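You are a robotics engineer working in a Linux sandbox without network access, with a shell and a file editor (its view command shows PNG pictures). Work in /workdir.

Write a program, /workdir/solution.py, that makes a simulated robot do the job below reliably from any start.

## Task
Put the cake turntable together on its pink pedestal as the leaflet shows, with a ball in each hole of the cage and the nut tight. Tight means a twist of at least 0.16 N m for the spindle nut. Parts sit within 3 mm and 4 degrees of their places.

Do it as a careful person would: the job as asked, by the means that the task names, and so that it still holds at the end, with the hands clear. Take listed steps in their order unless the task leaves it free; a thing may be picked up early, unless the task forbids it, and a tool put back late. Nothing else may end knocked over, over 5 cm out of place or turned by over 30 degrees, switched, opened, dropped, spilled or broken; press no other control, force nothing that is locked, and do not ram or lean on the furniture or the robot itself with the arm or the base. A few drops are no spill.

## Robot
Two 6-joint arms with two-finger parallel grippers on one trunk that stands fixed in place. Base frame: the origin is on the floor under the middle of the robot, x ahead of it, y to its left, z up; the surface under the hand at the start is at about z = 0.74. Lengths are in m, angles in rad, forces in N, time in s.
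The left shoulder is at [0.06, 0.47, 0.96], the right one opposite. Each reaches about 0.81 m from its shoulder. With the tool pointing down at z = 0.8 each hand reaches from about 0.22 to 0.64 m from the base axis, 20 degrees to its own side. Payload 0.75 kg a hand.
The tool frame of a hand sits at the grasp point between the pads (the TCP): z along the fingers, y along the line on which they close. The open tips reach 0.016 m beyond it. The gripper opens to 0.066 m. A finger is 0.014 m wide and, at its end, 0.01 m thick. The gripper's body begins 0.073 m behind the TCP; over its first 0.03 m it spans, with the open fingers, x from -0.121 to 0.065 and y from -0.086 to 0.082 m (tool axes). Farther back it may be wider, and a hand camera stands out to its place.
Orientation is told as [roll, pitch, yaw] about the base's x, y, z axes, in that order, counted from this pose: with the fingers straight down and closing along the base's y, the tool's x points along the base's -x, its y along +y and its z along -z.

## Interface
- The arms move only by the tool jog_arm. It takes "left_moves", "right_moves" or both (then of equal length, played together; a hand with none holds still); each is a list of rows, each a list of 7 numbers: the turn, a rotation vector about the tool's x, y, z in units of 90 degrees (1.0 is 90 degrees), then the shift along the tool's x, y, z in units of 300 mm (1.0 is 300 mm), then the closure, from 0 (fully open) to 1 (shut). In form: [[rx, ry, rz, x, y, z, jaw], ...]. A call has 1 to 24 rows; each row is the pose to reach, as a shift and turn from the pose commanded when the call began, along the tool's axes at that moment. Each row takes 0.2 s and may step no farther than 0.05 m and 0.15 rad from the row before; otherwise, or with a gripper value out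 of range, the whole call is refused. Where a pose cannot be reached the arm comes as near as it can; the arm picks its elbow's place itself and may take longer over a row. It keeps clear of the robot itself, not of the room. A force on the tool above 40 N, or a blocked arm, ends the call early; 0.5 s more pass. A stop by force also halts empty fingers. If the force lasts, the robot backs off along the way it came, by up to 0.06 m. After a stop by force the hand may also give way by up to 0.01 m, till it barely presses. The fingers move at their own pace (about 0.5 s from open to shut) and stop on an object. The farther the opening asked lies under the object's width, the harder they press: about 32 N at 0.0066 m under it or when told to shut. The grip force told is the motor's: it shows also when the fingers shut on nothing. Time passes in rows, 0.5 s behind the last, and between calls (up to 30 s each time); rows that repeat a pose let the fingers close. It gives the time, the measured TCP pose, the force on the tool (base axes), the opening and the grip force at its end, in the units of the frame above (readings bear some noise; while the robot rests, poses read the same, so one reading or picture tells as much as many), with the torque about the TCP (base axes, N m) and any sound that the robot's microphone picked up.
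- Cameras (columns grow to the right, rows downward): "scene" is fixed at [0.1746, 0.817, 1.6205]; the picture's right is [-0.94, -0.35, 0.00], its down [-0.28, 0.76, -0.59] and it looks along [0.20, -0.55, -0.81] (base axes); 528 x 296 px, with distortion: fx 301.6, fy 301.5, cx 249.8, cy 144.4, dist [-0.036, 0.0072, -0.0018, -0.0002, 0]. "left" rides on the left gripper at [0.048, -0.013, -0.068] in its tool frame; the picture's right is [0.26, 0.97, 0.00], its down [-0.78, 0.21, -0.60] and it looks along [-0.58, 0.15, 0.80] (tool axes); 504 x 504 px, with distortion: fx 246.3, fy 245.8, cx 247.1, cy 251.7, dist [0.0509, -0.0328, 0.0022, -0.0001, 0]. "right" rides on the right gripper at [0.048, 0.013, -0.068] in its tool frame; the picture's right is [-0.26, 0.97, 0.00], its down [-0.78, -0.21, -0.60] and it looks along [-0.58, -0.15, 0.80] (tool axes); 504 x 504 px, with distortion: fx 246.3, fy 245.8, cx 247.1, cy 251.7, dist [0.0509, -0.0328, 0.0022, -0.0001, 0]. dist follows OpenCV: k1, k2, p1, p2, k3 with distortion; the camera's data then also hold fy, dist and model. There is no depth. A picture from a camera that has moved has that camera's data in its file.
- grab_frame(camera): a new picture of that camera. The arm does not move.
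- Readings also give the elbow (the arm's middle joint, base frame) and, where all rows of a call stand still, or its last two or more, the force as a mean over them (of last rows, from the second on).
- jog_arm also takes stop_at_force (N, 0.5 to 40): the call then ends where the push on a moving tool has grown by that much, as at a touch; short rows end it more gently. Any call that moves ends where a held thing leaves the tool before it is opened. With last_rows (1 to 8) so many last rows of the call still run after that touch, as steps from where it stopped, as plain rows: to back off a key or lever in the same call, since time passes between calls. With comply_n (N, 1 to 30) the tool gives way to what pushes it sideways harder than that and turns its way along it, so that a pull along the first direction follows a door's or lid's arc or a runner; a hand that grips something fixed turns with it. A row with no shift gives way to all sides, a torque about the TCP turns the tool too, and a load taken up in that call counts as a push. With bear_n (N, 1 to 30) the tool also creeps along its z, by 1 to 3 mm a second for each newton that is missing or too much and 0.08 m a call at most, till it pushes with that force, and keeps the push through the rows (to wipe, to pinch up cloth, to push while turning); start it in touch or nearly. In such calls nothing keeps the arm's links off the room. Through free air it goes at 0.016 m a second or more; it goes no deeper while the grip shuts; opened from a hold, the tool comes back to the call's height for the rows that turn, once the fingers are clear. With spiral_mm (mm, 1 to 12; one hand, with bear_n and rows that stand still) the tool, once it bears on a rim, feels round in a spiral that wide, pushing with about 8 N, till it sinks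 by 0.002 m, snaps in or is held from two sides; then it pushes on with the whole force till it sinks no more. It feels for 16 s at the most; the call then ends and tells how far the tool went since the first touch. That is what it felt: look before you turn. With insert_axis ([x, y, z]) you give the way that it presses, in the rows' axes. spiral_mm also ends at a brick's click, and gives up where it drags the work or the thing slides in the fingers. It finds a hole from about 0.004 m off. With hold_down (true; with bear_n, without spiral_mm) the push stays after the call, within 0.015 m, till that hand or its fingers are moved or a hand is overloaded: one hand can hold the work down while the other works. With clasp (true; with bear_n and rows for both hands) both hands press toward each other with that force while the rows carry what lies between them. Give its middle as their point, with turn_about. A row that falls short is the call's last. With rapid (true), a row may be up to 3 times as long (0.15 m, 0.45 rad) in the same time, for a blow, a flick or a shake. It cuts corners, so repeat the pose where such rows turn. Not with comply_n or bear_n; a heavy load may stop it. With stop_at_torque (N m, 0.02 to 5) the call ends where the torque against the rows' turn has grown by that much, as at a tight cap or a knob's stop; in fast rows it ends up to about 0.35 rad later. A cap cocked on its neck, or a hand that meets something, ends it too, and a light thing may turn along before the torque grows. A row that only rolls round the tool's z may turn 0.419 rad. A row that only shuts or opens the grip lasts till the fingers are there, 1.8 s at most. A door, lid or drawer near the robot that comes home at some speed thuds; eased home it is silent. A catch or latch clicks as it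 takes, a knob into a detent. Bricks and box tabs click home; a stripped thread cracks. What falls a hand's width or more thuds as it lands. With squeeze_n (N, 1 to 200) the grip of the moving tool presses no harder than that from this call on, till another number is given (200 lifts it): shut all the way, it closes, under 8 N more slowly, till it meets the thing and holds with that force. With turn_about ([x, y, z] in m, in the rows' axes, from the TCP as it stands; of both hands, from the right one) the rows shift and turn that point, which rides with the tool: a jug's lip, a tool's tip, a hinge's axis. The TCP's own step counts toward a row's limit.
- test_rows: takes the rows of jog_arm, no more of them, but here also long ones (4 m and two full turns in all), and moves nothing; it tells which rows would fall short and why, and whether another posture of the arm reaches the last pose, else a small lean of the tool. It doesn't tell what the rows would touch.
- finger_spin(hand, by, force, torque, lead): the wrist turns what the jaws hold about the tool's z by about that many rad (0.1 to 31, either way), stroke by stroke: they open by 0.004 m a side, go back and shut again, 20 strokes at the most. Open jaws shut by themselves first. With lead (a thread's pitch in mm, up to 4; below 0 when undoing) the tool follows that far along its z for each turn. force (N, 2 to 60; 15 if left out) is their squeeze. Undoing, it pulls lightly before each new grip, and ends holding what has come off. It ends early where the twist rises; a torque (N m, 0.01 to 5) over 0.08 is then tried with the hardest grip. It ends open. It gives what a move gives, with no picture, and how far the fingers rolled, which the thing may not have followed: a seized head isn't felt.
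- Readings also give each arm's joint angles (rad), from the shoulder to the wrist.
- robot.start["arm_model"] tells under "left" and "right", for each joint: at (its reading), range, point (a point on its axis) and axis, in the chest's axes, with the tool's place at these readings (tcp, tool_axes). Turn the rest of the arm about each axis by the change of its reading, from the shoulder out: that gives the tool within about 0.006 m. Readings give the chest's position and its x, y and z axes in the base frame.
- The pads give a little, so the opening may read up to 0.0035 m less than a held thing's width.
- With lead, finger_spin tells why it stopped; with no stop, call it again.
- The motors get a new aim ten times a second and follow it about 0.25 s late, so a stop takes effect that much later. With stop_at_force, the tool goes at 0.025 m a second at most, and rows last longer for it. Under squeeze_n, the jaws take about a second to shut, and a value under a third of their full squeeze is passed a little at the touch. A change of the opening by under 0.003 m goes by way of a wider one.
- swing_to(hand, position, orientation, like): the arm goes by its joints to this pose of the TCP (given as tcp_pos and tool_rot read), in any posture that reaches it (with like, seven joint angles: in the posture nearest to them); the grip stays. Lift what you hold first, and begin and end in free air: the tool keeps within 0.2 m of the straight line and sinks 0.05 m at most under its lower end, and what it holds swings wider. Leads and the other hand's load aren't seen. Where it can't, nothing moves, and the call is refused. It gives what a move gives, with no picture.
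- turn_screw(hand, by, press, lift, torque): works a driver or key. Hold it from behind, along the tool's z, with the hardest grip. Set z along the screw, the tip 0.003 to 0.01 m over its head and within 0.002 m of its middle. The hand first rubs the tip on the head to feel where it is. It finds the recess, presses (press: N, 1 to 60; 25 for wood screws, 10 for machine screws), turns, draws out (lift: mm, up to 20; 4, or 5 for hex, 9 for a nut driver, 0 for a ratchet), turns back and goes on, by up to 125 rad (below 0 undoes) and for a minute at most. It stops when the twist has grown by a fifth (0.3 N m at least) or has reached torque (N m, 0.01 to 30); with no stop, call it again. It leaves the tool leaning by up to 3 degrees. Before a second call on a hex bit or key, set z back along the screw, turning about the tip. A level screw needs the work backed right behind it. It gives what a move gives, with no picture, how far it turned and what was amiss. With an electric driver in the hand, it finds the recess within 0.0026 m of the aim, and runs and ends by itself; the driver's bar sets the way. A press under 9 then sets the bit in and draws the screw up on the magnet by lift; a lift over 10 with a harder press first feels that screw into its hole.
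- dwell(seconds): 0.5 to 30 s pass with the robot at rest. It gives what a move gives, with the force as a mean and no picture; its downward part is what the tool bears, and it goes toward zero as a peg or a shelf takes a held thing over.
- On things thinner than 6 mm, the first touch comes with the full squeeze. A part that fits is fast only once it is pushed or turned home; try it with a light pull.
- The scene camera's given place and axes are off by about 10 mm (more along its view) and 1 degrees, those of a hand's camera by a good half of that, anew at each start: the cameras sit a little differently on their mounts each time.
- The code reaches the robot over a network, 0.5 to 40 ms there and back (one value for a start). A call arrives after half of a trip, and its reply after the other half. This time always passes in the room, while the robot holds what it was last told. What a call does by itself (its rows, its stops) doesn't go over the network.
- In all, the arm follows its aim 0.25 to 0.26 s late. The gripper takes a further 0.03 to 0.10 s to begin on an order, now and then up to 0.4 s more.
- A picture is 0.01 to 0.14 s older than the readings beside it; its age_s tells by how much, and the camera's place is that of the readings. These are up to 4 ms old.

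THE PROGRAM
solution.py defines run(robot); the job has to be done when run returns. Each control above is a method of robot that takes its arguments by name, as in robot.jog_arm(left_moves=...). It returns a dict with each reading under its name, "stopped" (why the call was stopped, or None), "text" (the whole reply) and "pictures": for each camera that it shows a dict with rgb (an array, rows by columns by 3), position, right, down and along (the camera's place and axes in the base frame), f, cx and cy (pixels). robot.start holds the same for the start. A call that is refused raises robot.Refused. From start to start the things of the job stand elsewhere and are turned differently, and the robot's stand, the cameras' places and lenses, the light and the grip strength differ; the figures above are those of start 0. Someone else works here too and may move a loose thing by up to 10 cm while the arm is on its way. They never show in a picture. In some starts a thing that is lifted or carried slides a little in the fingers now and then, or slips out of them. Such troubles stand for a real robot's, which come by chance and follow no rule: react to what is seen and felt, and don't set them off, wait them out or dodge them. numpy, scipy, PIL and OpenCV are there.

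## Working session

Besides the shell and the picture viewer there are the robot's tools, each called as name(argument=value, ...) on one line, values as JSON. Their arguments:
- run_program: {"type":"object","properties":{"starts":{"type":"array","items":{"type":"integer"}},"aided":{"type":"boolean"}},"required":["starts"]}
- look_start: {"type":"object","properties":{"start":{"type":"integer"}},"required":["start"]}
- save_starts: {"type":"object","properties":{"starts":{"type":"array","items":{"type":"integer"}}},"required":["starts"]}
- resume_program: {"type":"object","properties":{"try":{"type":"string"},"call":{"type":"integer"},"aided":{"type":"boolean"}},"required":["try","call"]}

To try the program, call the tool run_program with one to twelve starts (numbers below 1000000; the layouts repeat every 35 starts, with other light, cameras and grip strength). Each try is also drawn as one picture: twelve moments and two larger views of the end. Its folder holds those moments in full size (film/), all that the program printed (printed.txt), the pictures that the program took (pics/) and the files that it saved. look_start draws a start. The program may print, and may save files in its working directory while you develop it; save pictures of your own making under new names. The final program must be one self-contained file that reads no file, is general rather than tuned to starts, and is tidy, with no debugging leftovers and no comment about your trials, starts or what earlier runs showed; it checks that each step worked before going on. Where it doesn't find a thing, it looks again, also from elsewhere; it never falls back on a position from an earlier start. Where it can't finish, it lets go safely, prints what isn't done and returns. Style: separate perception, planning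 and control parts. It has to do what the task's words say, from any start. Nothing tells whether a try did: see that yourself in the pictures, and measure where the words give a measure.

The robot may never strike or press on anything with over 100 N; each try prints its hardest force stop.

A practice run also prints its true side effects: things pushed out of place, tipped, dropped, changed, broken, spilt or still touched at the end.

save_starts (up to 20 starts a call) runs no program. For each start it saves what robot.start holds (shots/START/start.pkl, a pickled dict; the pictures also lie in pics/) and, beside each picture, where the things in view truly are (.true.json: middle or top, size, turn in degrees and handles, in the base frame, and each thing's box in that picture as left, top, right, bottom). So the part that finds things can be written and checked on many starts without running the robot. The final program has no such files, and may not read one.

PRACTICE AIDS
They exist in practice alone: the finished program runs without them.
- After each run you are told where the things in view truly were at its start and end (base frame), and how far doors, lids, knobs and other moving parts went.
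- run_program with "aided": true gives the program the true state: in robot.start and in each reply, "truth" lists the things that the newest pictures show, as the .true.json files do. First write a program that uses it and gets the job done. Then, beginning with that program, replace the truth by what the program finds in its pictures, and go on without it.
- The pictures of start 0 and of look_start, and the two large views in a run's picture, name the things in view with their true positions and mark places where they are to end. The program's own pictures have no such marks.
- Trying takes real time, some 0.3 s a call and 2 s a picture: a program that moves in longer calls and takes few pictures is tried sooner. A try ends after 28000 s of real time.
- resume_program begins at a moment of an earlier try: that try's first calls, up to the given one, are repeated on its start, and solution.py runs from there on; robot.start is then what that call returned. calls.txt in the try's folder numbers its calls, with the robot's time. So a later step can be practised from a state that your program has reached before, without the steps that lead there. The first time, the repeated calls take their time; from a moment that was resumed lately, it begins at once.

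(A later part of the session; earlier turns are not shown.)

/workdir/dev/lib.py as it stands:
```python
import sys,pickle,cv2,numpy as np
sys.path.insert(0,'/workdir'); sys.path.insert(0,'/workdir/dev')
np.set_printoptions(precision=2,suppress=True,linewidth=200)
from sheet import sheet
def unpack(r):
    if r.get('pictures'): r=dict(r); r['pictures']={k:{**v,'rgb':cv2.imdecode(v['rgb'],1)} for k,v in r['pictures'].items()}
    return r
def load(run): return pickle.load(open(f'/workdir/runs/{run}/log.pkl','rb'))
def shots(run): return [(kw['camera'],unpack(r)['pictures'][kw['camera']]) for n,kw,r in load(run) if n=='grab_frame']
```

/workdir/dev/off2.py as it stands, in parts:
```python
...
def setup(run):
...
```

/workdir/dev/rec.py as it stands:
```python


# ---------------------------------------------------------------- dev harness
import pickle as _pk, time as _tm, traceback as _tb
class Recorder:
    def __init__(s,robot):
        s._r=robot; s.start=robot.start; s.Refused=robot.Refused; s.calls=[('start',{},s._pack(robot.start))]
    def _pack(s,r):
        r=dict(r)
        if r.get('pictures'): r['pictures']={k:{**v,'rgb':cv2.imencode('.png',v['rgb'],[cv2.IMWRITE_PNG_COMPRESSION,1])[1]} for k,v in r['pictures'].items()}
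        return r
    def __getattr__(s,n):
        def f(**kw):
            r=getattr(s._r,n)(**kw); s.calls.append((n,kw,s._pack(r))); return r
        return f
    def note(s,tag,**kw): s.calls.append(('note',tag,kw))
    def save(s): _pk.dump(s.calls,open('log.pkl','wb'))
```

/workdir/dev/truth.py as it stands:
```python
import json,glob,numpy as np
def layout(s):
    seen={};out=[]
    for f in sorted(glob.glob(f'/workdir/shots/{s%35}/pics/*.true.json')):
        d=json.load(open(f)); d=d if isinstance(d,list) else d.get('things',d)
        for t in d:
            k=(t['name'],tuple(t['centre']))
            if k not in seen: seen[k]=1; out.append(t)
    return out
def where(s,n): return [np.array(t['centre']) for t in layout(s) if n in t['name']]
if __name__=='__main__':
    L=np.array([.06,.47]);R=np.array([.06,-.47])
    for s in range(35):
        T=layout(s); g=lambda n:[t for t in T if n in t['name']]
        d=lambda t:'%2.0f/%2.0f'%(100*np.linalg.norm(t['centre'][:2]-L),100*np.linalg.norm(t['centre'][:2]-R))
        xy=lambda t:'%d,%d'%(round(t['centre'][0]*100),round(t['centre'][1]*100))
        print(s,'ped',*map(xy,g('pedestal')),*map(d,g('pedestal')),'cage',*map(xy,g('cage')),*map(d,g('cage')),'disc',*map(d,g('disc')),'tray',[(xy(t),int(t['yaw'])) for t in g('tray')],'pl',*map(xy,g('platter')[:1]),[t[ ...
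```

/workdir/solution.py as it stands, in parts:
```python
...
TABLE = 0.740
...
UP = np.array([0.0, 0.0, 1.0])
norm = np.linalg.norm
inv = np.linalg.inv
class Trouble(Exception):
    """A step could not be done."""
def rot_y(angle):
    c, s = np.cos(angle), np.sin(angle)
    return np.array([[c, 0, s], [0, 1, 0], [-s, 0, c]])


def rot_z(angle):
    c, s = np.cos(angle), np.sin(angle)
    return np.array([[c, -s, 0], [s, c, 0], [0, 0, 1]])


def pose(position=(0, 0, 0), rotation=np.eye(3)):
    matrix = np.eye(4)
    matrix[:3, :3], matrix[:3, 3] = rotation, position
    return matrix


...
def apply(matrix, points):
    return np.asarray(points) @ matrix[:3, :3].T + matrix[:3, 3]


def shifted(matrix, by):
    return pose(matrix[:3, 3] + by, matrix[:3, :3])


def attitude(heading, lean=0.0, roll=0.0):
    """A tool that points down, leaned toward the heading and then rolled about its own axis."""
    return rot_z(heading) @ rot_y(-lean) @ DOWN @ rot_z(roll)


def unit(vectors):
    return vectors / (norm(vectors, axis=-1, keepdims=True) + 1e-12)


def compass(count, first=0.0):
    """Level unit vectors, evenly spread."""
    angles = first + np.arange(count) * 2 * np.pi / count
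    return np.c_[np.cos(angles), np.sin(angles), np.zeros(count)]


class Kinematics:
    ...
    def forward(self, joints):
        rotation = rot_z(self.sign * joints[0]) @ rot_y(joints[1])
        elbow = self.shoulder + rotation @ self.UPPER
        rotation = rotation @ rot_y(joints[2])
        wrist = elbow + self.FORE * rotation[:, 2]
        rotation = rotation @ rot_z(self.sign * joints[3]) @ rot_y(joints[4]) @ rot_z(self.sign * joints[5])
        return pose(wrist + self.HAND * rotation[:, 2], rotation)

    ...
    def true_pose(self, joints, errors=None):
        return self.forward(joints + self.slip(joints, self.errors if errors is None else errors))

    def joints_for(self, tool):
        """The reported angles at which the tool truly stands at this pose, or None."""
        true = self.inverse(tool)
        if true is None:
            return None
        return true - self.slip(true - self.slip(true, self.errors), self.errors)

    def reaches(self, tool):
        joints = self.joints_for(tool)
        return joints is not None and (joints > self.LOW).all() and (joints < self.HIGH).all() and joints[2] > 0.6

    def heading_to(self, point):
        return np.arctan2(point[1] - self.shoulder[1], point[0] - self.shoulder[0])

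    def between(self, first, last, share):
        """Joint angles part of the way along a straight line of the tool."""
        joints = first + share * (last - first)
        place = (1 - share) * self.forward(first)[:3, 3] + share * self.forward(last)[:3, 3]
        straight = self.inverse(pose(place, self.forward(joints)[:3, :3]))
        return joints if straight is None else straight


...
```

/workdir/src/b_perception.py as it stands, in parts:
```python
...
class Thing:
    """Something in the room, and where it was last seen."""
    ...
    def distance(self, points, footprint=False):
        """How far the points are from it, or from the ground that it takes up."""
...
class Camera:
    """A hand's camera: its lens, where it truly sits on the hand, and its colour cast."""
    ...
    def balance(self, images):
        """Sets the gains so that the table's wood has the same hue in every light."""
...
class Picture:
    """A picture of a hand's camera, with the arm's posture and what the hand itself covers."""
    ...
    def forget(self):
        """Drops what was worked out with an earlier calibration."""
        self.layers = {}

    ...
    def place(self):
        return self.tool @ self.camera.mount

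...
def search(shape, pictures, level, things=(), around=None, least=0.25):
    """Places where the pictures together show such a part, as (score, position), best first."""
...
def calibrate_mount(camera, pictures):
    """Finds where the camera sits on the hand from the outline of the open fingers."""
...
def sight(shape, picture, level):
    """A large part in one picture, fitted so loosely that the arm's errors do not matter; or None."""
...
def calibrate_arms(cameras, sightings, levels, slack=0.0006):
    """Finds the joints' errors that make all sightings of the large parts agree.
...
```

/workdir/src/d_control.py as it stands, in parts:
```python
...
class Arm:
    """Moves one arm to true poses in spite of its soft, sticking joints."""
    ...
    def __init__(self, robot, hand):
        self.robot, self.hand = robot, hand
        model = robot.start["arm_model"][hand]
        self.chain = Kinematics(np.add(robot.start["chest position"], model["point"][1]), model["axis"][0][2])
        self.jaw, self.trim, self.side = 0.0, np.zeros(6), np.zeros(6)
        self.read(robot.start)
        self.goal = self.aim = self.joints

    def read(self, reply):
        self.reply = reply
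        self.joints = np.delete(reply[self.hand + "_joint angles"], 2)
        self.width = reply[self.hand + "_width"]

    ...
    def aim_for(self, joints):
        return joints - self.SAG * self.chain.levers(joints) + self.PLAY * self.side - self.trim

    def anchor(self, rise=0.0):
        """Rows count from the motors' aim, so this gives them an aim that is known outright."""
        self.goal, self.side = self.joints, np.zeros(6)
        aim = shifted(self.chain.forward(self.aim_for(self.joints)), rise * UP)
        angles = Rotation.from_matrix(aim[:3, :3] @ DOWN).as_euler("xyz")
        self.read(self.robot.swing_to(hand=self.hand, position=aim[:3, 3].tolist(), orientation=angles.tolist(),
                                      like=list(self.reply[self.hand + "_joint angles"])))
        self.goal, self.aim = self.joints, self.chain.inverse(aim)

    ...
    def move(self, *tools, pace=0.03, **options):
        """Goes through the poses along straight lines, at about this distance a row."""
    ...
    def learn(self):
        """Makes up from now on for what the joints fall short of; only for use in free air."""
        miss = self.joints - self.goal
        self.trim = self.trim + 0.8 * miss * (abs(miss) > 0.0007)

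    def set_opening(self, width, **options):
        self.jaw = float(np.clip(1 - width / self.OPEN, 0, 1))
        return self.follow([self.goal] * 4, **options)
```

```bash
cd /workdir
cat > src/c_planning.py <<'E'


# ======================================================================================================
# Planning
# ======================================================================================================

@dataclass
class Grip:
    """How a part is taken from above: which point of its axis goes to which point between the fingers."""
    height: float
    between: tuple
    ground: float  # the face under the fingertips
    width: float
    opening: float


GRIPS = {
    BUSH: Grip(0.022, (0.003, 0, FINGER_TIP), 0.0, 0.018, 0.040),
    CAGE: Grip(0.0075, (0.003, 0, FINGER_TIP), 0.005, 0.030, 0.048),
    BALL: Grip(0.0095, (0.0025, 0, 0.0085), 0.0, 0.019, 0.034),
    DISC: Grip(0.008, (0.003, 0, FINGER_TIP), 0.0047, 0.040, 0.058),
    NUT: Grip(0.003, (0.001, 0, FINGER_TIP), 0.0, 0.028, 0.044),
}
LEANS = (0.0, 0.08, 0.16, 0.24, 0.32, 0.4, 0.48, 0.56, 0.64, 0.72)


def finger_points(width):
    return np.array([[x, side * (width / 2 + y), FINGER_TIP - back]
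                     for side in (1, -1) for back in (0, 0.01, 0.022, 0.036, 0.052, 0.07)
                     for x in np.linspace(FINGER_BACK - 0.35 * back, FINGER_FRONT + 0.21 * back, 3)
                     for y in (0.095 * back, max(0.008, 0.003 + 0.42 * back))])


def body_points():
    rail = itertools.product((-0.035, 0, 0.035), np.linspace(-0.086, 0.086, 9), (-0.073, -0.103))
    cameras = itertools.product((-0.121, -0.09, -0.06, 0.05, 0.065), (-0.035, -0.012, 0.012, 0.035), (-0.066, -0.103))
    wrist = [0.045 * way + back * UP for way in compass(8) for back in (-0.14, -0.19, -0.24)]
    return np.array([*rail, *cameras, *wrist])


BODY = body_points()


def surface_points(shape):
    return np.array([radius * way + height * UP for radius, bottom, top in shape.bodies
                     for height in (bottom, top) for way in compass(8 + int(radius * 300))])


def clearance(points, things):
    """The least distance from the points to any of the things."""
    middle = points.mean(0)
    reach = norm(points - middle, axis=1).max() + 0.28
    return min([thing.distance(points).min() for thing in things if norm(thing.spot - middle) < reach], default=1.0)


def floor_at(spot, things):
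    """The height of the table or tray under a spot."""
    trays = [thing for thing in things if thing.shape is TRAY]
    on_tray = any((abs(apply(inv(tray.place), spot)[:2]) < TRAY_HALF).all() for tray in trays)
    return TABLE + TRAY_FLOOR * on_tray


def grasp_pose(shape, spot, rotation):
    """The tool's pose for taking a part that stands at the spot."""
    grip = GRIPS[shape]
    tool = pose(spot + grip.height * UP - rotation @ grip.between, rotation)
    lowest = apply(tool, finger_points(grip.opening))[:, 2].min()
    return shifted(tool, max(0, spot[2] + grip.ground + 0.0025 - lowest) * UP)


def stance_cost(chain, tool, opening, things):
    """How poor a pose is for fine work with a straight way up from it; infinite if it cannot be used."""
    if not (chain.reaches(tool) and chain.reaches(shifted(tool, 0.05 * UP))):
        return np.inf
    joints, body = chain.joints_for(tool), apply(tool, BODY)
    fingers = clearance(apply(tool, finger_points(opening)), things)
    housing = min(clearance(body, things), body[:, 2].min() - TABLE)
    if fingers < -0.004 or housing < 0.002:
        return np.inf
    crowding = max(0, 1 - fingers / 0.008) ** 2 + max(0, 1 - housing / 0.025) ** 2
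    return crowding + 0.03 * joints[5] ** 2 + 0.1 * joints[3] ** 2 + 2 * max(0, 0.55 - joints[4])


def best_grasp(chain, shape, spot, things, leans=LEANS):
    """The cost and pose of the best way to close the fingers round a part at the spot."""
    best = (np.inf, None, None)
    for lean in leans:
        if 2.5 * lean ** 2 + 0.3 * lean > best[0]:
            break
        for turn in np.arange(-10, 11) * np.pi / 12:
            tool = grasp_pose(shape, spot, attitude(chain.heading_to(spot) + turn, lean))
            cost = stance_cost(chain, tool, GRIPS[shape].opening, things) + 2.5 * lean ** 2 + 0.3 * lean
            if cost < best[0]:
                best = (cost, tool, lean)
    return best


def best_placing(chain, held, spot, opening, things):
    """The cost and tool pose for standing a round part upright on a spot; held is its pose in the hand."""
    tools = [pose(spot, rot_z(turn)) @ inv(held) for turn in np.arange(36) * np.pi / 18]
    return min(((stance_cost(chain, tool, opening, things), tool) for tool in tools), key=lambda option: option[0])


def best_transfer(chain, thing, spot, things):
    """The cost and the grasp with which one arm can take a part and stand it on the spot."""
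    others = [other for other in things if other is not thing]
    if thing.shape is BALL:
        cost, tool, _ = best_grasp(chain, BALL, thing.spot, others)
        return cost + best_grasp(chain, BALL, spot, others)[0], tool
    best = (np.inf, None)
    for lean in LEANS:
        if 2.5 * lean ** 2 + 0.3 * lean > best[0]:
            break
        cost, tool, _ = best_grasp(chain, thing.shape, thing.spot, others, [lean])
        if tool is not None:
            cost += best_placing(chain, inv(tool) @ pose(thing.spot), spot, GRIPS[thing.shape].opening, others)[0]
            best = min(best, (cost, tool), key=lambda option: option[0])
    return best


def relay_spots(thing, giver, taker, things):
    """Free, level spots where one arm can set a part down for the other, best first."""
    others = [other for other in things if other is not thing]
    spots = np.stack(np.meshgrid(np.arange(0.25, 0.6, 0.01), np.arange(-0.25, 0.25, 0.01), TABLE), -1).reshape(-1, 3)
    ground = [apply(other.place, [*(TRAY_HALF * corner), 0]) for other in things if other.shape is TRAY
              for corner in itertools.product((1, -1), repeat=2)] + [other.spot for other in things]
    hull = cv2.convexHull(np.float32(ground)[:, :2].copy())
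    inside = np.array([cv2.pointPolygonTest(hull, (float(x), float(y)), True) for x, y, _ in spots])
    room = np.min([other.distance(spots + 0.008 * UP, True) for other in others] + [inside], 0) - thing.shape.radius
    spots[:, 2] = [floor_at(spot, things) for spot in spots]
    strain = [np.maximum(norm((spots - chain.shoulder)[:, :2], axis=1) - 0.55, 0) for chain in (giver, taker)]
    costs = strain[0] + 2 * strain[1] + 2 * np.maximum(0.03 - room, 0) + 0.02 * norm(spots - thing.spot, axis=1)
    costs += (0.1 if thing.shape is BALL else 0.02) * (spots[:, 2] == TABLE)
    return [spots[index] for index in np.argsort(costs) if room[index] > 0.005][:40:8]


def within_reach(chain, tool):
    """The pose itself, or the nearest one toward the shoulder that the arm reaches."""
    inward = unit((chain.shoulder - tool[:3, 3]) * [1, 1, 0])
    options = (shifted(tool, way * inward) for way in np.arange(0, 0.2, 0.005))
    return next((option for option in options if chain.reaches(option)), None)


def route(chain, start, end, points, things):
    """Poses that lead up, across and down to the end, as low as keeps the points clear of everything."""
    best = (-np.inf, [end])
    for inward, rise in itertools.product((0.0, 0.08), (0.0, 0.025, 0.05, 0.08, 0.12)):
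        level = max(start[2, 3], end[2, 3]) + rise
        corners = [within_reach(chain, shifted(tool, [-inward, 0, level - tool[2, 3]])) for tool in (start, end)]
        if any(corner is None for corner in corners):
            continue
        first, last = map(chain.joints_for, corners)
        count = 3 + int(norm(end[:3, 3] - start[:3, 3]) / 0.015 + abs(last - first).max() / 0.12)
        swept = [apply(chain.true_pose(chain.between(first, last, share)), points) for share in np.linspace(0, 1, count)]
        room = min(min(clearance(cloud, things), cloud[:, 2].min() - TABLE) for cloud in swept)
        way = [corner for corner, tool in zip(corners, (start, end)) if norm(corner - tool) > 0.003] + [end]
        if room > 0.016:
            return way
        best = max(best, (room, way), key=lambda option: option[0])
    if best[0] < 0:
        raise Trouble("there is no clear way for the hand")
    return best[1]


def viewpoint(chain, target, turn=0.0, lean=0.0, distance=0.17):
    """A pose in which the tool points at the target from a distance, leaned more if the reach asks it."""
    for more in np.arange(0, 0.7, 0.07):
        rotation = rot_z(chain.heading_to(target)) @ rot_y(-more) @ attitude(turn, lean)
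        tool = pose(target - distance * rotation[:, 2], rotation)
        if chain.reaches(tool):
            return tool
    return None
E
cat >> src/d_control.py <<'E'

    def grab_frame(self):
        return self.robot.grab_frame(camera=self.hand)["pictures"][self.hand]

    def above(self, tool):
        """How far the hand stands above a pose."""
        return self.tool[2, 3] - tool[2, 3]

    def lower(self, tool, heights, free=True):
        """Sinks in stages to these heights above the pose; False as soon as something holds it up.

        The joints keep their direction on the way down, so the hand runs far more truly than it can be
        shifted. In free air each stage makes up for the miss of the one before."""
        for height in heights:
            way = abs(self.above(tool) - height)
            if self.move(shifted(tool, height * UP), pace=np.clip(way / 3, 0.002, 0.008)):
                return False
            if self.above(tool) - height > (0.006 if way > 0.012 else 0.0035):
                return False
            if free:
                self.learn()
        return True
E
python3 - <<'E'
s=open('src/d_control.py').read()
s=s.replace("""        self.goal = self.aim = self.joints
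""","""        self.goal = self.aim = self.joints
        self.camera = Camera(robot.start["pictures"][hand], self.chain, self.joints)
""")
s=s.replace('''    def anchor(self, rise=0.0):''','''    def anchor(self):''')
s=s.replace('''        aim = shifted(self.chain.forward(self.aim_for(self.joints)), rise * UP)
''','''        aim = self.chain.forward(self.aim_for(self.joints + [0, -0.02, 0.02, 0, 0, 0]))
''')
s=s.replace('''    def grab_frame(self):
        return self.robot.grab_frame(camera=self.hand)["pictures"][self.hand]
''','''    def look(self):
        return Picture(self.camera, self.robot.grab_frame(camera=self.hand)["pictures"][self.hand], self.width)
''')
s=s.replace("self.trim = self.trim + 0.8 * miss","self.trim = self.trim + 0.65 * miss")
open('src/d_control.py','w').write(s)
E
cat > src/e_job.py <<'E'


# ======================================================================================================
# The job
# ======================================================================================================

class Job:
    """What is known of the room, and the steps of the leaflet."""

    LEVELS = {PEDESTAL: (TABLE, 0.0003), CAGE: (TABLE + TRAY_FLOOR, 0.002), DISC: (TABLE + TRAY_FLOOR, 0.002),
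              PLATTER: (TABLE + 0.017, 0.02)}

    def __init__(self, robot):
        self.robot = robot
        self.left, self.right = self.arms = [Arm(robot, hand) for hand in ("left", "right")]
        self.things, self.pictures, self.load = [], [], None

    def one(self, shape):
        return next((thing for thing in self.things if thing.shape is shape), None)

    def besides(self, *things):
        return [thing for thing in self.things if thing not in things]

    # ---- moving about

    def travel(self, arm, tool):
        """Takes the hand and its load through free air to a pose, the other hand out of the way."""
        other = self.right if arm is self.left else self.left
        if abs(other.tool[1, 3] - tool[1, 3]) < 0.33 or other.chain.sign * (other.tool[1, 3] - tool[1, 3]) > 0:
            self.go(other, pose([0.32, -other.chain.sign * 0.5, 0.95], attitude(0)))
        self.go(arm, tool)

    def go(self, arm, tool):
        points = [BODY, finger_points(arm.width)]
        if self.load and self.load[0] is arm:
            points.append(apply(self.load[2], surface_points(self.load[1].shape)))
        arm.trim = np.zeros(6)
        stop = arm.move(*route(arm.chain, arm.tool, tool, np.vstack(points), self.things))
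        if stop:
            raise Trouble(f"the {arm.hand} arm was stopped: {stop}")

    def view(self, arm, tool):
        if tool is None:
            return []
        self.travel(arm, tool)
        return [arm.look()]

    # ---- finding things

    def survey(self):
        """Looks the table over, calibrates both arms on the large parts, and finds everything else."""
        sightings = []
        for arm in self.arms:
            arm.anchor()
        for arm, stands in ((self.left, [(0.38, 0.6, 0.2, -0.1), (0.55, 0.52, 0, 0), (0.38, 0.35, -0.2, -0.15),
                                         (0.53, 0.25, -0.3, 0.1), (0.38, 0.1, -0.5, -0.1)]),
                            (self.right, [(0.38, -0.28, 0, -0.15), (0.55, -0.28, 0, 0), (0.5, -0.1, 0.5, 0.2),
                                          (0.36, -0.06, 0.4, -0.1)])):
            pictures = [picture for x, y, heading, lean in stands
                        for picture in self.view(arm, pose([x, y, 0.98], attitude(heading, lean)))]
            arm.camera.balance([picture.raw for picture in pictures])
            calibrate_mount(arm.camera, pictures)
            self.note_sightings(pictures, sightings)
            for shape, turns in ((PEDESTAL, (-1.2, 0, 1.3)), (CAGE, (0,)), (PLATTER, (0.8,))) if arm is self.left else (
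                    (CAGE, (1.2, 0, -1.3)), (DISC, (0.5,)), (PEDESTAL, (0,))):
                spots = [(picture.place @ seen)[:3, 3] for picture, other, seen, _ in sightings if other is shape]
                for turn in turns if spots else ():
                    tool = viewpoint(arm.chain, np.median(spots, 0) * [1, 1, 0] + 0.78 * UP, turn, 0.15 * abs(turn))
                    if tool is not None and tool[2, 3] > 0.91 and tool[0, 3] < 0.58:
                        self.note_sightings(self.view(arm, tool), sightings)
        spots, _ = calibrate_arms([arm.camera for arm in self.arms], sightings, self.LEVELS)
        self.things = [Thing(shape, pose(spot)) for shape, spot in spots.items()]
        for picture in self.pictures:
            picture.forget()
        for shape, count, around in ((LEAFLET, 1, (np.array([0.7, 0.2]), np.array([0.2, 0.4]))), (TRAY, 2, None)):
            for _, spot in search(shape, self.pictures, TABLE, around=around, least=0.45)[:count]:
                found = fit(shape, pose(spot), self.pictures, [0.01, 0.01, 1e-4, 1e-4, 1e-4, 0.05], blockers=self.things)
                self.things.append(Thing(shape, found.place))
        self.find_brass(self.pictures)
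        for _, spot in search(BALL, self.pictures, TABLE + 0.002, self.things)[:6]:
            self.things.append(Thing(BALL, self.standing(spot)))

    def note_sightings(self, pictures, sightings):
        self.pictures += pictures
        for picture, (shape, (level, _)) in itertools.product(pictures, self.LEVELS.items()):
            found = sight(shape, picture, level)
            if found:
                sightings.append((picture, shape, inv(picture.place) @ found.place, found.weight))

    def standing(self, spot):
        return pose([spot[0], spot[1], floor_at(spot, self.things)])

    def find_brass(self, pictures):
        options = []
        for shape in (BUSH, NUT):
            for score, spot in search(shape, pictures, TABLE + 0.002, self.things, least=0.15)[:3]:
                near = [picture for picture in pictures if norm(picture.place[:3, 3] - spot) < 0.45]
                found = fit(shape, self.standing(spot), near, [0.004, 0.004, 0.002] + [1e-4] * 3, (4, 3, 2), self.things)
                options.append((found.share + 0.3 * score, Thing(shape, found.place)))
        pairs = [(first[0] + second[0], [first[1], second[1]]) for first, second in itertools.combinations(options, 2)
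                 if first[1].shape is not second[1].shape and norm((first[1].spot - second[1].spot)[:2]) > 0.02]
        self.things += max(pairs, key=lambda pair: pair[0], default=(0, []))[1]

    def refit(self, thing, picture):
        """Measures a standing part anew from close by; False if it is not there."""
        others, guess = self.besides(thing), thing.place
        if thing.shape is BALL:
            spots = search(BALL, [picture], thing.spot[2], around=(thing.spot, 0.012))
            if not spots:
                return False
            guess = pose(spots[0][1])
        found = fit(thing.shape, guess, [picture], [0.004, 0.004, 0.001, 0.01, 0.01, 1e-4], (8, 5, 3, 2, 2), others)
        if found.share < 0.45 or found.count < 10:
            return False
        thing.place = found.place
        return True

    # ---- taking and leaving parts

    def take(self, arm, thing, tool):
        grip = GRIPS[thing.shape]
        rotation = tool[:3, :3]
        arm.jaw = 1 - grip.opening / arm.OPEN
        clear = thing.shape.height - grip.height + 0.015
        self.travel(arm, shifted(tool, (clear + 0.03) * UP))
        for heights in ([clear], [clear / 2, 0.004, 0]):
            if not self.refit(thing, arm.look()):
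                raise Trouble(f"the {thing.shape.name} is not where it was")
            tool = grasp_pose(thing.shape, thing.spot, rotation)
            if not arm.lower(tool, heights):
                raise Trouble(f"the fingers met something beside the {thing.shape.name}")
        held = inv(arm.tool) @ thing.place
        arm.set_opening(0)
        if abs(arm.width + 0.0015 - grip.width) > 0.004:
            raise Trouble(f"the fingers did not close on the {thing.shape.name}")
        self.things.remove(thing)
        self.load = [arm, thing, shifted(held, [0, -held[1, 3], 0])]
        arm.move(shifted(tool, 0.04 * UP), pace=0.012)

    def measure_load(self, picture):
        arm, thing, held = self.load
        turn = [1e-4] * 3 if thing.shape is BALL else [0.06, 0.06, 1e-4]
        found = fit(thing.shape, picture.tool @ held, [picture], [0.002] * 3 + turn, (8, 5, 3, 2, 2))
        if found.share > 0.45:
            self.load[2] = inv(picture.tool) @ found.place
        return self.load[2]

    def leave(self, place):
        arm, thing, _ = self.load
        arm.set_opening(GRIPS[thing.shape].opening)
        self.load, thing.place = None, place
        self.things.append(thing)
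        arm.trim = np.zeros(6)
        arm.move(shifted(arm.tool, 0.045 * UP), pace=0.012)

    def fetch(self, thing, spot):
        """Takes a part with the arm that can best bring it to the spot."""
        plans = [(*best_transfer(arm.chain, thing, spot, self.things), arm) for arm in self.arms]
        cost, tool, arm = min(plans, key=lambda plan: plan[0])
        if cost > 0.5:
            relay = self.plan_relay(thing, spot)
            if relay and relay[0] < cost:
                self.take(relay[2], thing, relay[1])
                self.set_down(relay[3])
                return self.fetch(thing, spot)
        if not np.isfinite(cost):
            raise Trouble(f"no hand can bring the {thing.shape.name}")
        self.take(arm, thing, tool)
        return arm

    def plan_relay(self, thing, spot):
        taker = min(self.arms, key=lambda arm: norm(arm.chain.shoulder - spot))
        giver = min(self.arms, key=lambda arm: norm(arm.chain.shoulder - thing.spot))
        options = []
        for middle in relay_spots(thing, giver.chain, taker.chain, self.things):
            first, tool = best_transfer(giver.chain, thing, middle, self.things)
            second, _ = best_transfer(taker.chain, Thing(thing.shape, pose(middle)), spot, self.besides(thing))
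            options.append((0.3 + 0.3 * first + second, tool, giver, middle))
        return min(options, key=lambda option: option[0], default=None)

    def placing(self, spot, rotation=None):
        """The tool's pose that stands the load on the spot, turned as little as may be from a given one."""
        arm, thing, held = self.load
        if thing.shape is BALL:
            if rotation is None:
                rotation = best_grasp(arm.chain, BALL, spot, self.things)[1][:3, :3]
            return pose(spot + BALL.sphere * UP - rotation @ apply(held, BALL.sphere * UP), rotation)
        if rotation is None:
            return best_placing(arm.chain, held, spot, GRIPS[thing.shape].opening, self.things)[1]
        turned = rotation @ held[:3, :3]
        return pose(spot, rot_z(np.arctan2(turned[1, 0], turned[0, 0]))) @ inv(held)

    def set_down(self, spot):
        arm = self.load[0]
        tool = self.placing(spot)
        self.travel(arm, shifted(tool, 0.035 * UP))
        self.measure_load(arm.look())
        tool = self.placing(spot, tool[:3, :3])
        arm.lower(tool, [0.012, 0.004])
        arm.lower(tool, [-0.001], free=False)
        self.leave(pose(spot))

    def slide_on(self, rest, entry):
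        """Lowers the load over the spindle till it rests at a height above the pedestal's foot."""
        arm, thing, _ = self.load
        pedestal = self.one(PEDESTAL)
        tool = self.placing(pedestal.spot + rest * UP)
        self.travel(arm, shifted(tool, (THREAD_TOP - rest + 0.03) * UP))
        for heights in ([THREAD_TOP - rest + 0.012], [THREAD_TOP - rest + 0.005, entry - rest + 0.002]):
            picture = arm.look()
            held = self.measure_load(picture)
            if thing.shape.radius < 0.03:
                self.things.append(Thing(thing.shape, picture.tool @ held))
                self.refit(pedestal, picture)
                self.things.pop()
            tool = self.placing(pedestal.spot + rest * UP, tool[:3, :3])
            arm.lower(tool, heights)
        arm.look()
        depths = np.arange(entry - rest - 0.005, 0.002, -0.006)
        if not arm.lower(tool, [*depths, 0], free=False):
            arm.look()
            raise Trouble(f"the {thing.shape.name} does not go on")
        self.leave(pose(pedestal.spot + rest * UP))

    # ---- the leaflet's steps

    def fit_bush(self):
        self.fetch(self.one(BUSH), self.one(PEDESTAL).spot + RACE * UP)
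        self.slide_on(RACE, THREAD_TOP)

    def fit_cage(self):
        self.fetch(self.one(CAGE), self.one(PEDESTAL).spot + RACE * UP)
        self.slide_on(RACE, SHOULDER)

    def steps(self):
        return [self.survey, self.fit_bush, self.fit_cage]
E
cat > dev/harness.py <<'E'
import io as _io, sys as _sys
_SH={v.name:v for v in list(globals().values()) if isinstance(v,Shape)}
class _P(_pk.Pickler):
    def persistent_id(s,o):
        if isinstance(o,Shape) and _SH.get(o.name) is o: return 'S'+o.name
        if isinstance(o,Recorder): return 'robot'
        if isinstance(o,type) and globals().get(o.__name__) is o and o.__module__==Job.__module__: return 'C'+o.__name__
def _dump(job,f):
    for p in job.pictures: p.layers={}
    for a in job.arms: a.reply={k:v for k,v in a.reply.items() if k!='pictures'}
    _P(open(f,'wb')).dump(job)
def _load(f,robot):
    class U(_pk.Unpickler):
        def persistent_load(s,i): return robot if i=='robot' else _SH[i[1:]] if i[0]=='S' else globals()[i[1:]]
    return U(open(f,'rb')).load()
_LOG=open('dev.txt','w') if 'runs' in __import__('os').getcwd() or 1 else None
_R=[None]
def _say(*a):
    r=_R[0]; n=r.base+sum(c[0]!='note' for c in r.calls)-1 if r else 0
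    print(n,*[np.round(x*1e3,1).tolist() if isinstance(x,np.ndarray) else round(x,3) if isinstance(x,float) else x for x in a],file=_LOG,flush=True)
_fit0=fit
def fit(shape,guess,pictures,doubt,*a,**k):
    f=_fit0(shape,guess,pictures,doubt,*a,**k)
    if _R[0] and _R[0].on and len(pictures)==1:
        _say('  fit',shape.name,f.place[:3,3],'moved',f.place[:3,3]-guess[:3,3],'tilt',f.place[:2,2],float(f.share),f.count)
        p=pictures[0]; _R[0].note('fit',name=shape.name,rel=inv(p.place)@f.place,guess=inv(p.place)@guess,share=f.share,mount=p.camera.mount,gains=p.camera.gains,errors=p.camera.chain.errors,told=p.camera.told)
    return f
_move0=Arm.move
def _move(s,*t,**k):
    r=_move0(s,*t,**k)
    if _R[0].on: _say(' ',s.hand[0],'move',t[-1][:3,3],'lean %.2f'%np.arccos(min(1,-t[-1][2,2])),'miss',s.tool[:3,3]-t[-1][:3,3],'w %.1f'%(s.width*1e3),r or '')
    return r
Arm.move=_move
_open0=Arm.set_opening
def _open(s,w,**k):
    r=_open0(s,w,**k); _say(' ',s.hand[0],'jaw',w,'w %.1f'%(s.width*1e3),s.reply[s.hand+'_grasp_force'],r or ''); return r
Arm.set_opening=_open
def run(robot):
    robot=_R[0]=Recorder(robot); robot.base=0; robot.on=False; first=0
    try:
        if RESUME:
            job=_load(f'/workdir/runs/{RESUME[0]}/ck{RESUME[1]}.pkl',robot); first=RESUME[1]; robot.base=job.ncall
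        else: job=Job(robot)
        for k,step in list(enumerate(job.steps()))[first:LAST]:
            job.ncall=robot.base+sum(c[0]!='note' for c in robot.calls)-1; robot.on=k>0
            _dump(job,f'ck{k}.pkl'); print('ck',k,job.ncall,end='; '); _say('STEP',k); t0=_tm.process_time(); step(); _say('cpu',_tm.process_time()-t0)
            if k==0:
                for t in job.things: _say(t.shape.name,t.spot)
        job.ncall=robot.base+sum(c[0]!='note' for c in robot.calls)-1; _dump(job,f'ck{k+1}.pkl'); print('end',job.ncall)
    except Exception: print(_tb.format_exc()[-700:])
    robot.save()
E
cat > dev/mk.sh <<'E'
#!/bin/bash
# dev/mk.sh [LAST] [RUN CK] [extra file]
cd /workdir; R=None; [ -n "$2" ] && [ "$2" != "-" ] && R="('$2',$3)"
(cat src/*.py dev/rec.py; echo "RESUME=$R; LAST=${1:-99}"; cat dev/harness.py; [ -n "$4" ] && cat $4) > solution.py
cd /tmp && python3 -c "import sys; sys.path.insert(0,'/workdir'); import solution"; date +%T
E
chmod +x dev/mk.sh; dev/mk.sh
```

```text
11:16:59
```

run_program(starts=[0,2,5,31], aided=true)

```text
start 0: the program ran to its end; ended at 208 s after 98 calls; force stops 0; side effects: none; picture: runs/012_start0/film.png
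truly, at the start (base frame, m): turntable pedestal middle [0.339, 0.259, 0.794], turned 121.0 degrees; brass bush middle [0.279, 0.496, 0.761], turned -35.0 degrees; ball cage middle [0.38, 0.01, 0.753], turned -90.0 degrees; steel ball middle [0.403, -0.073, 0.753], turned -52.0 degrees; steel ball middle [0.54, 0.161, 0.749], turned -116.0 degrees; steel ball middle [0.445, 0.112, 0.749], turned 119.0 degrees; steel ball middle [0.425, -0.061, 0.753], turned -113.0 degrees; steel ball middle [0.57, -0.13, 0.753], turned -156.0 degrees; steel ball middle [0.386, -0.168, 0.753], turned -80.0 degrees; bearing disc middle [0.54, 0.01, 0.754], turned -90.0 degrees; turntable platter middle [0.505, 0.565, 0.789], turned -90.0 degrees; spindle nut middle [0.338, 0.494, 0.75], turned -76.0 degrees; bearing tray middle [0.46, -0.045, 0.746], turned -90.0 degrees; turntable leaflet middle [0.742, 0.26, 0.873], turned -90.0 degrees
truly, at the end (base frame, m): turntable pedestal middle [0.339, 0.259, 0.794], turned 121.0 degrees; brass bush middle [0.339, 0.259, 0.816], turned -77.0 degrees; ball cage middle [0.339, 0.259, 0.804], turned -78.0 degrees; steel ball middle [0.54, 0.161, 0.749], turned -116.0 degrees; bearing disc middle [0.54, 0.01, 0.754], turned -90.0 degrees; turntable platter middle [0.505, 0.565, 0.789], turned -90.0 degrees; spindle nut middle [0.338, 0.494, 0.75], turned -76.0 degrees; bearing tray middle [0.46, -0.045, 0.746], turned -90.0 degrees; platter tray middle [0.46, 0.565, 0.772], turned -90.0 degrees; turntable leaflet middle [0.742, 0.26, 0.873], turned -90.0 degrees
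ck 0 0; ck 1 44; ck 2 73; end 98

start 2: the program ran to its end; ended at 175 s after 82 calls; force stops 0; side effects: none; picture: runs/012_start2/film.png
truly, at the start (base frame, m): turntable pedestal middle [0.463, 0.338, 0.794], turned -103.0 degrees; brass bush middle [0.285, 0.387, 0.761], turned -7.0 degrees; ball cage middle [0.38, 0.06, 0.753], turned -90.0 degrees; steel ball middle [0.423, -0.177, 0.749], turned -124.0 degrees; steel ball middle [0.491, 0.185, 0.749], turned 6.0 degrees; steel ball middle [0.262, 0.062, 0.749], turned -57.0 degrees; steel ball middle [0.302, -0.178, 0.749], turned 4.0 degrees; steel ball middle [0.462, -0.198, 0.749], turned -99.0 degrees; steel ball middle [0.426, 0.201, 0.749], turned 5.0 degrees; bearing disc middle [0.54, 0.06, 0.754], turned -90.0 degrees; turntable platter middle [0.417, 0.724, 0.763], turned -107.0 degrees; spindle nut middle [0.318, 0.203, 0.746], turned 29.0 degrees; bearing tray middle [0.46, 0.005, 0.746], turned -90.0 degrees
truly, at the end (base frame, m): turntable pedestal middle [0.463, 0.338, 0.794], turned -103.0 degrees; ball cage middle [0.381, 0.063, 0.753], turned -96.0 degrees; steel ball middle [0.423, -0.177, 0.749], turned -124.0 degrees; steel ball middle [0.491, 0.185, 0.749], turned 6.0 degrees; steel ball middle [0.262, 0.062, 0.749], turned -57.0 degrees; steel ball middle [0.302, -0.178, 0.749], turned 4.0 degrees; steel ball middle [0.462, -0.198, 0.749], turned -99.0 degrees; steel ball middle [0.426, 0.201, 0.749], turned 5.0 degrees; bearing disc middle [0.54, 0.06, 0.754], turned -90.0 degrees; turntable platter middle [0.417, 0.724, 0.763], turned -107.0 degrees; spindle nut middle [0.318, 0.203, 0.746], turned 29.0 degrees; bearing tray middle [0.46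, 0.005, 0.746], turned -90.0 degrees; turntable leaflet middle [0.742, 0.31, 0.873], turned -90.0 degrees
ck 0 0; ck 1 43; ck 2 72;                                                              ~~~~^^
  File "solution.py", line 1140, in fit_cage
    self.slide_on(RACE, SHOULDER)
    ~~~~~~~~~~~~~^^^^^^^^^^^^^^^^
  File "solution.py", line 1115, in slide_on
    self.travel(arm, shifted(tool, (THREAD_TOP - rest + 0.03) * UP))
    ~~~~~~~~~~~^^^^^^^^^^^^^^^^^^^^^^^^^^^^^^^^^^^^^^^^^^^^^^^^^^^^^
  File "solution.py", line 938, in travel
    self.go(arm, tool)
    ~~~~~~~^^^^^^^^^^^
  File "solution.py", line 947, in go
    raise Trouble(f"the {arm.hand} arm was stopped: {stop}")
<run_path>.Trouble: the left arm was stopped: stopped in row 8 (left hand): the held thing left the tool; the commanded pose is now the measured one

start 5: the program ran to its end; ended at 117 s after 43 calls; force stops 0; side effects: none; picture: runs/012_start5/film.png
truly, at the start (base frame, m): turntable pedestal middle [0.514, 0.181, 0.794], turned -129.0 degrees; brass bush middle [0.344, 0.315, 0.761], turned 25.0 degrees; ball cage middle [0.38, -0.09, 0.753], turned -90.0 degrees; steel ball middle [0.436, -0.217, 0.753], turned 74.0 degrees; steel ball middle [0.339, 0.094, 0.749], turned -161.0 degrees; steel ball middle [0.28, -0.104, 0.749], turned 68.0 degrees; steel ball middle [0.295, 0.101, 0.749], turned -84.0 degrees; steel ball middle [0.386, -0.34, 0.749], turned 25.0 degrees; steel ball middle [0.278, -0.238, 0.749], turned -76.0 degrees; bearing disc middle [0.54, -0.09, 0.754], turned -90.0 degrees; turntable platter middle [0.505, 0.465, 0.789], turned -90.0 degrees; spindle nut middle [0.354, 0.54, 0.75], turned 124.0 degrees; bearing tray middle [0.46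, -0.145, 0.746], turned -90.0 degrees; platter tray middle [0.46, 0.465, 0.772], turned -90.0 degrees; turntable leaflet middle [0.75, 0.213, 0.873], turned -90.0 degrees
truly, at the end (base frame, m): turntable pedestal middle [0.514, 0.181, 0.794], turned -129.0 degrees; brass bush middle [0.344, 0.315, 0.761], turned 25.0 degrees; ball cage middle [0.38, -0.09, 0.753], turned -90.0 degrees; steel ball middle [0.436, -0.217, 0.753], turned 74.0 degrees; steel ball middle [0.339, 0.094, 0.749], turned -161.0 degrees; steel ball middle [0.28, -0.104, 0.749], turned 68.0 degrees; steel ball middle [0.295, 0.101, 0.749], turned -84.0 degrees; steel ball middle [0.386, -0.34, 0.749], turned 25.0 degrees; steel ball middle [0.278, -0.238, 0.749], turned -76.0 degrees; bearing disc middle [0.54, -0.09, 0.754], turned -90.0 degrees; turntable platter middle [0.505, 0.465, 0.789], turned -90.0 degrees; spindle nut middle [0.354, 0.54, 0.75], turned 124.0 degrees; platter tray middle [0.46, 0.465, 0.772], turned -90.0 degrees; turntable leaflet middle [0.75, 0.213, 0.873], turned -90.0 degrees; bearing tray middle [0.46, -0.145, 0.746], turned -90.0 degrees
ck 0 0; ck 1 39;  run
    _dump(job,f'ck{k}.pkl'); print('ck',k,job.ncall,end='; '); _say('STEP',k); t0=_tm.process_time(); step(); _say('cpu',_tm.process_time()-t0)
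                                                                                                      ~~~~^^
  File "solution.py", line 1135, in fit_bush
    self.fetch(self.one(BUSH), self.one(PEDESTAL).spot + RACE * UP)
    ~~~~~~~~~~^^^^^^^^^^^^^^^^^^^^^^^^^^^^^^^^^^^^^^^^^^^^^^^^^^^^^
  File "solution.py", line 1075, in fetch
    self.take(arm, thing, tool)
    ~~~~~~~~~^^^^^^^^^^^^^^^^^^
  File "solution.py", line 1035, in take
    raise Trouble(f"the {thing.shape.name} is not where it was")
<run_path>.Trouble: the bush is not where it was

start 31: the program ran to its end; ended at 115 s after 43 calls; force stops 0; side effects: none; picture: runs/012_start31/film.png
truly, at the start (base frame, m): turntable pedestal middle [0.444, 0.29, 0.794], turned 1.0 degrees; brass bush middle [0.365, 0.451, 0.765], turned -74.0 degrees; ball cage middle [0.38, 0.01, 0.753], turned -90.0 degrees; steel ball middle [0.575, -0.195, 0.749], turned 32.0 degrees; steel ball middle [0.264, -0.054, 0.749], turned -101.0 degrees; steel ball middle [0.496, -0.256, 0.749], turned -2.0 degrees; steel ball middle [0.387, -0.227, 0.749], turned -135.0 degrees; steel ball middle [0.554, -0.068, 0.753], turned -132.0 degrees; steel ball middle [0.417, -0.105, 0.753], turned 137.0 degrees; bearing disc middle [0.54, 0.01, 0.754], turned -90.0 degrees; turntable platter middle [0.505, 0.565, 0.789], turned -90.0 degrees; spindle nut middle [0.283, 0.323, 0.746], turned -86.0 degrees; bearing tray middle [0.46, -0.045, 0.746], turned -90.0 degrees; turntable leaflet middle [0.742, 0.26, 0.873], turned -90.0 degrees
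truly, at the end (base frame, m): turntable pedestal middle [0.444, 0.29, 0.794], turned 1.0 degrees; brass bush middle [0.365, 0.451, 0.765], turned -74.0 degrees; ball cage middle [0.38, 0.01, 0.753], turned -90.0 degrees; steel ball middle [0.575, -0.195, 0.749], turned 32.0 degrees; steel ball middle [0.264, -0.054, 0.749], turned -101.0 degrees; steel ball middle [0.496, -0.256, 0.749], turned -2.0 degrees; steel ball middle [0.387, -0.227, 0.749], turned -135.0 degrees; steel ball middle [0.554, -0.068, 0.753], turned -132.0 degrees; steel ball middle [0.417, -0.105, 0.753], turned 137.0 degrees; bearing disc middle [0.54, 0.01, 0.754], turned -90.0 degrees; turntable platter middle [0.505, 0.565, 0.789], turned -90.0 degrees; spindle nut middle [0.283, 0.323, 0.746], turned -86.0 degrees; platter tray middle [0.46, 0.565, 0.772], turned -90.0 degrees; bearing tray middle [0.46, -0.045, 0.746], turned -90.0 degrees; turntable leaflet middle [0.742, 0.26, 0.873], turned -90.0 degrees; drum tray middle [0.642, -0.06, 0.516], turned -90.0 degrees
ck 0 0; ck 1 41;  run
    _dump(job,f'ck{k}.pkl'); print('ck',k,job.ncall,end='; '); _say('STEP',k); t0=_tm.process_time(); step(); _say('cpu',_tm.process_time()-t0)
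                                                                                                      ~~~~^^
  File "solution.py", line 1135, in fit_bush
    self.fetch(self.one(BUSH), self.one(PEDESTAL).spot + RACE * UP)
    ~~~~~~~~~~^^^^^^^^^^^^^^^^^^^^^^^^^^^^^^^^^^^^^^^^^^^^^^^^^^^^^
  File "solution.py", line 1075, in fetch
    self.take(arm, thing, tool)
    ~~~~~~~~~^^^^^^^^^^^^^^^^^^
  File "solution.py", line 1035, in take
    raise Trouble(f"the {thing.shape.name} is not where it was")
<run_path>.Trouble: the bush is not where it was
```

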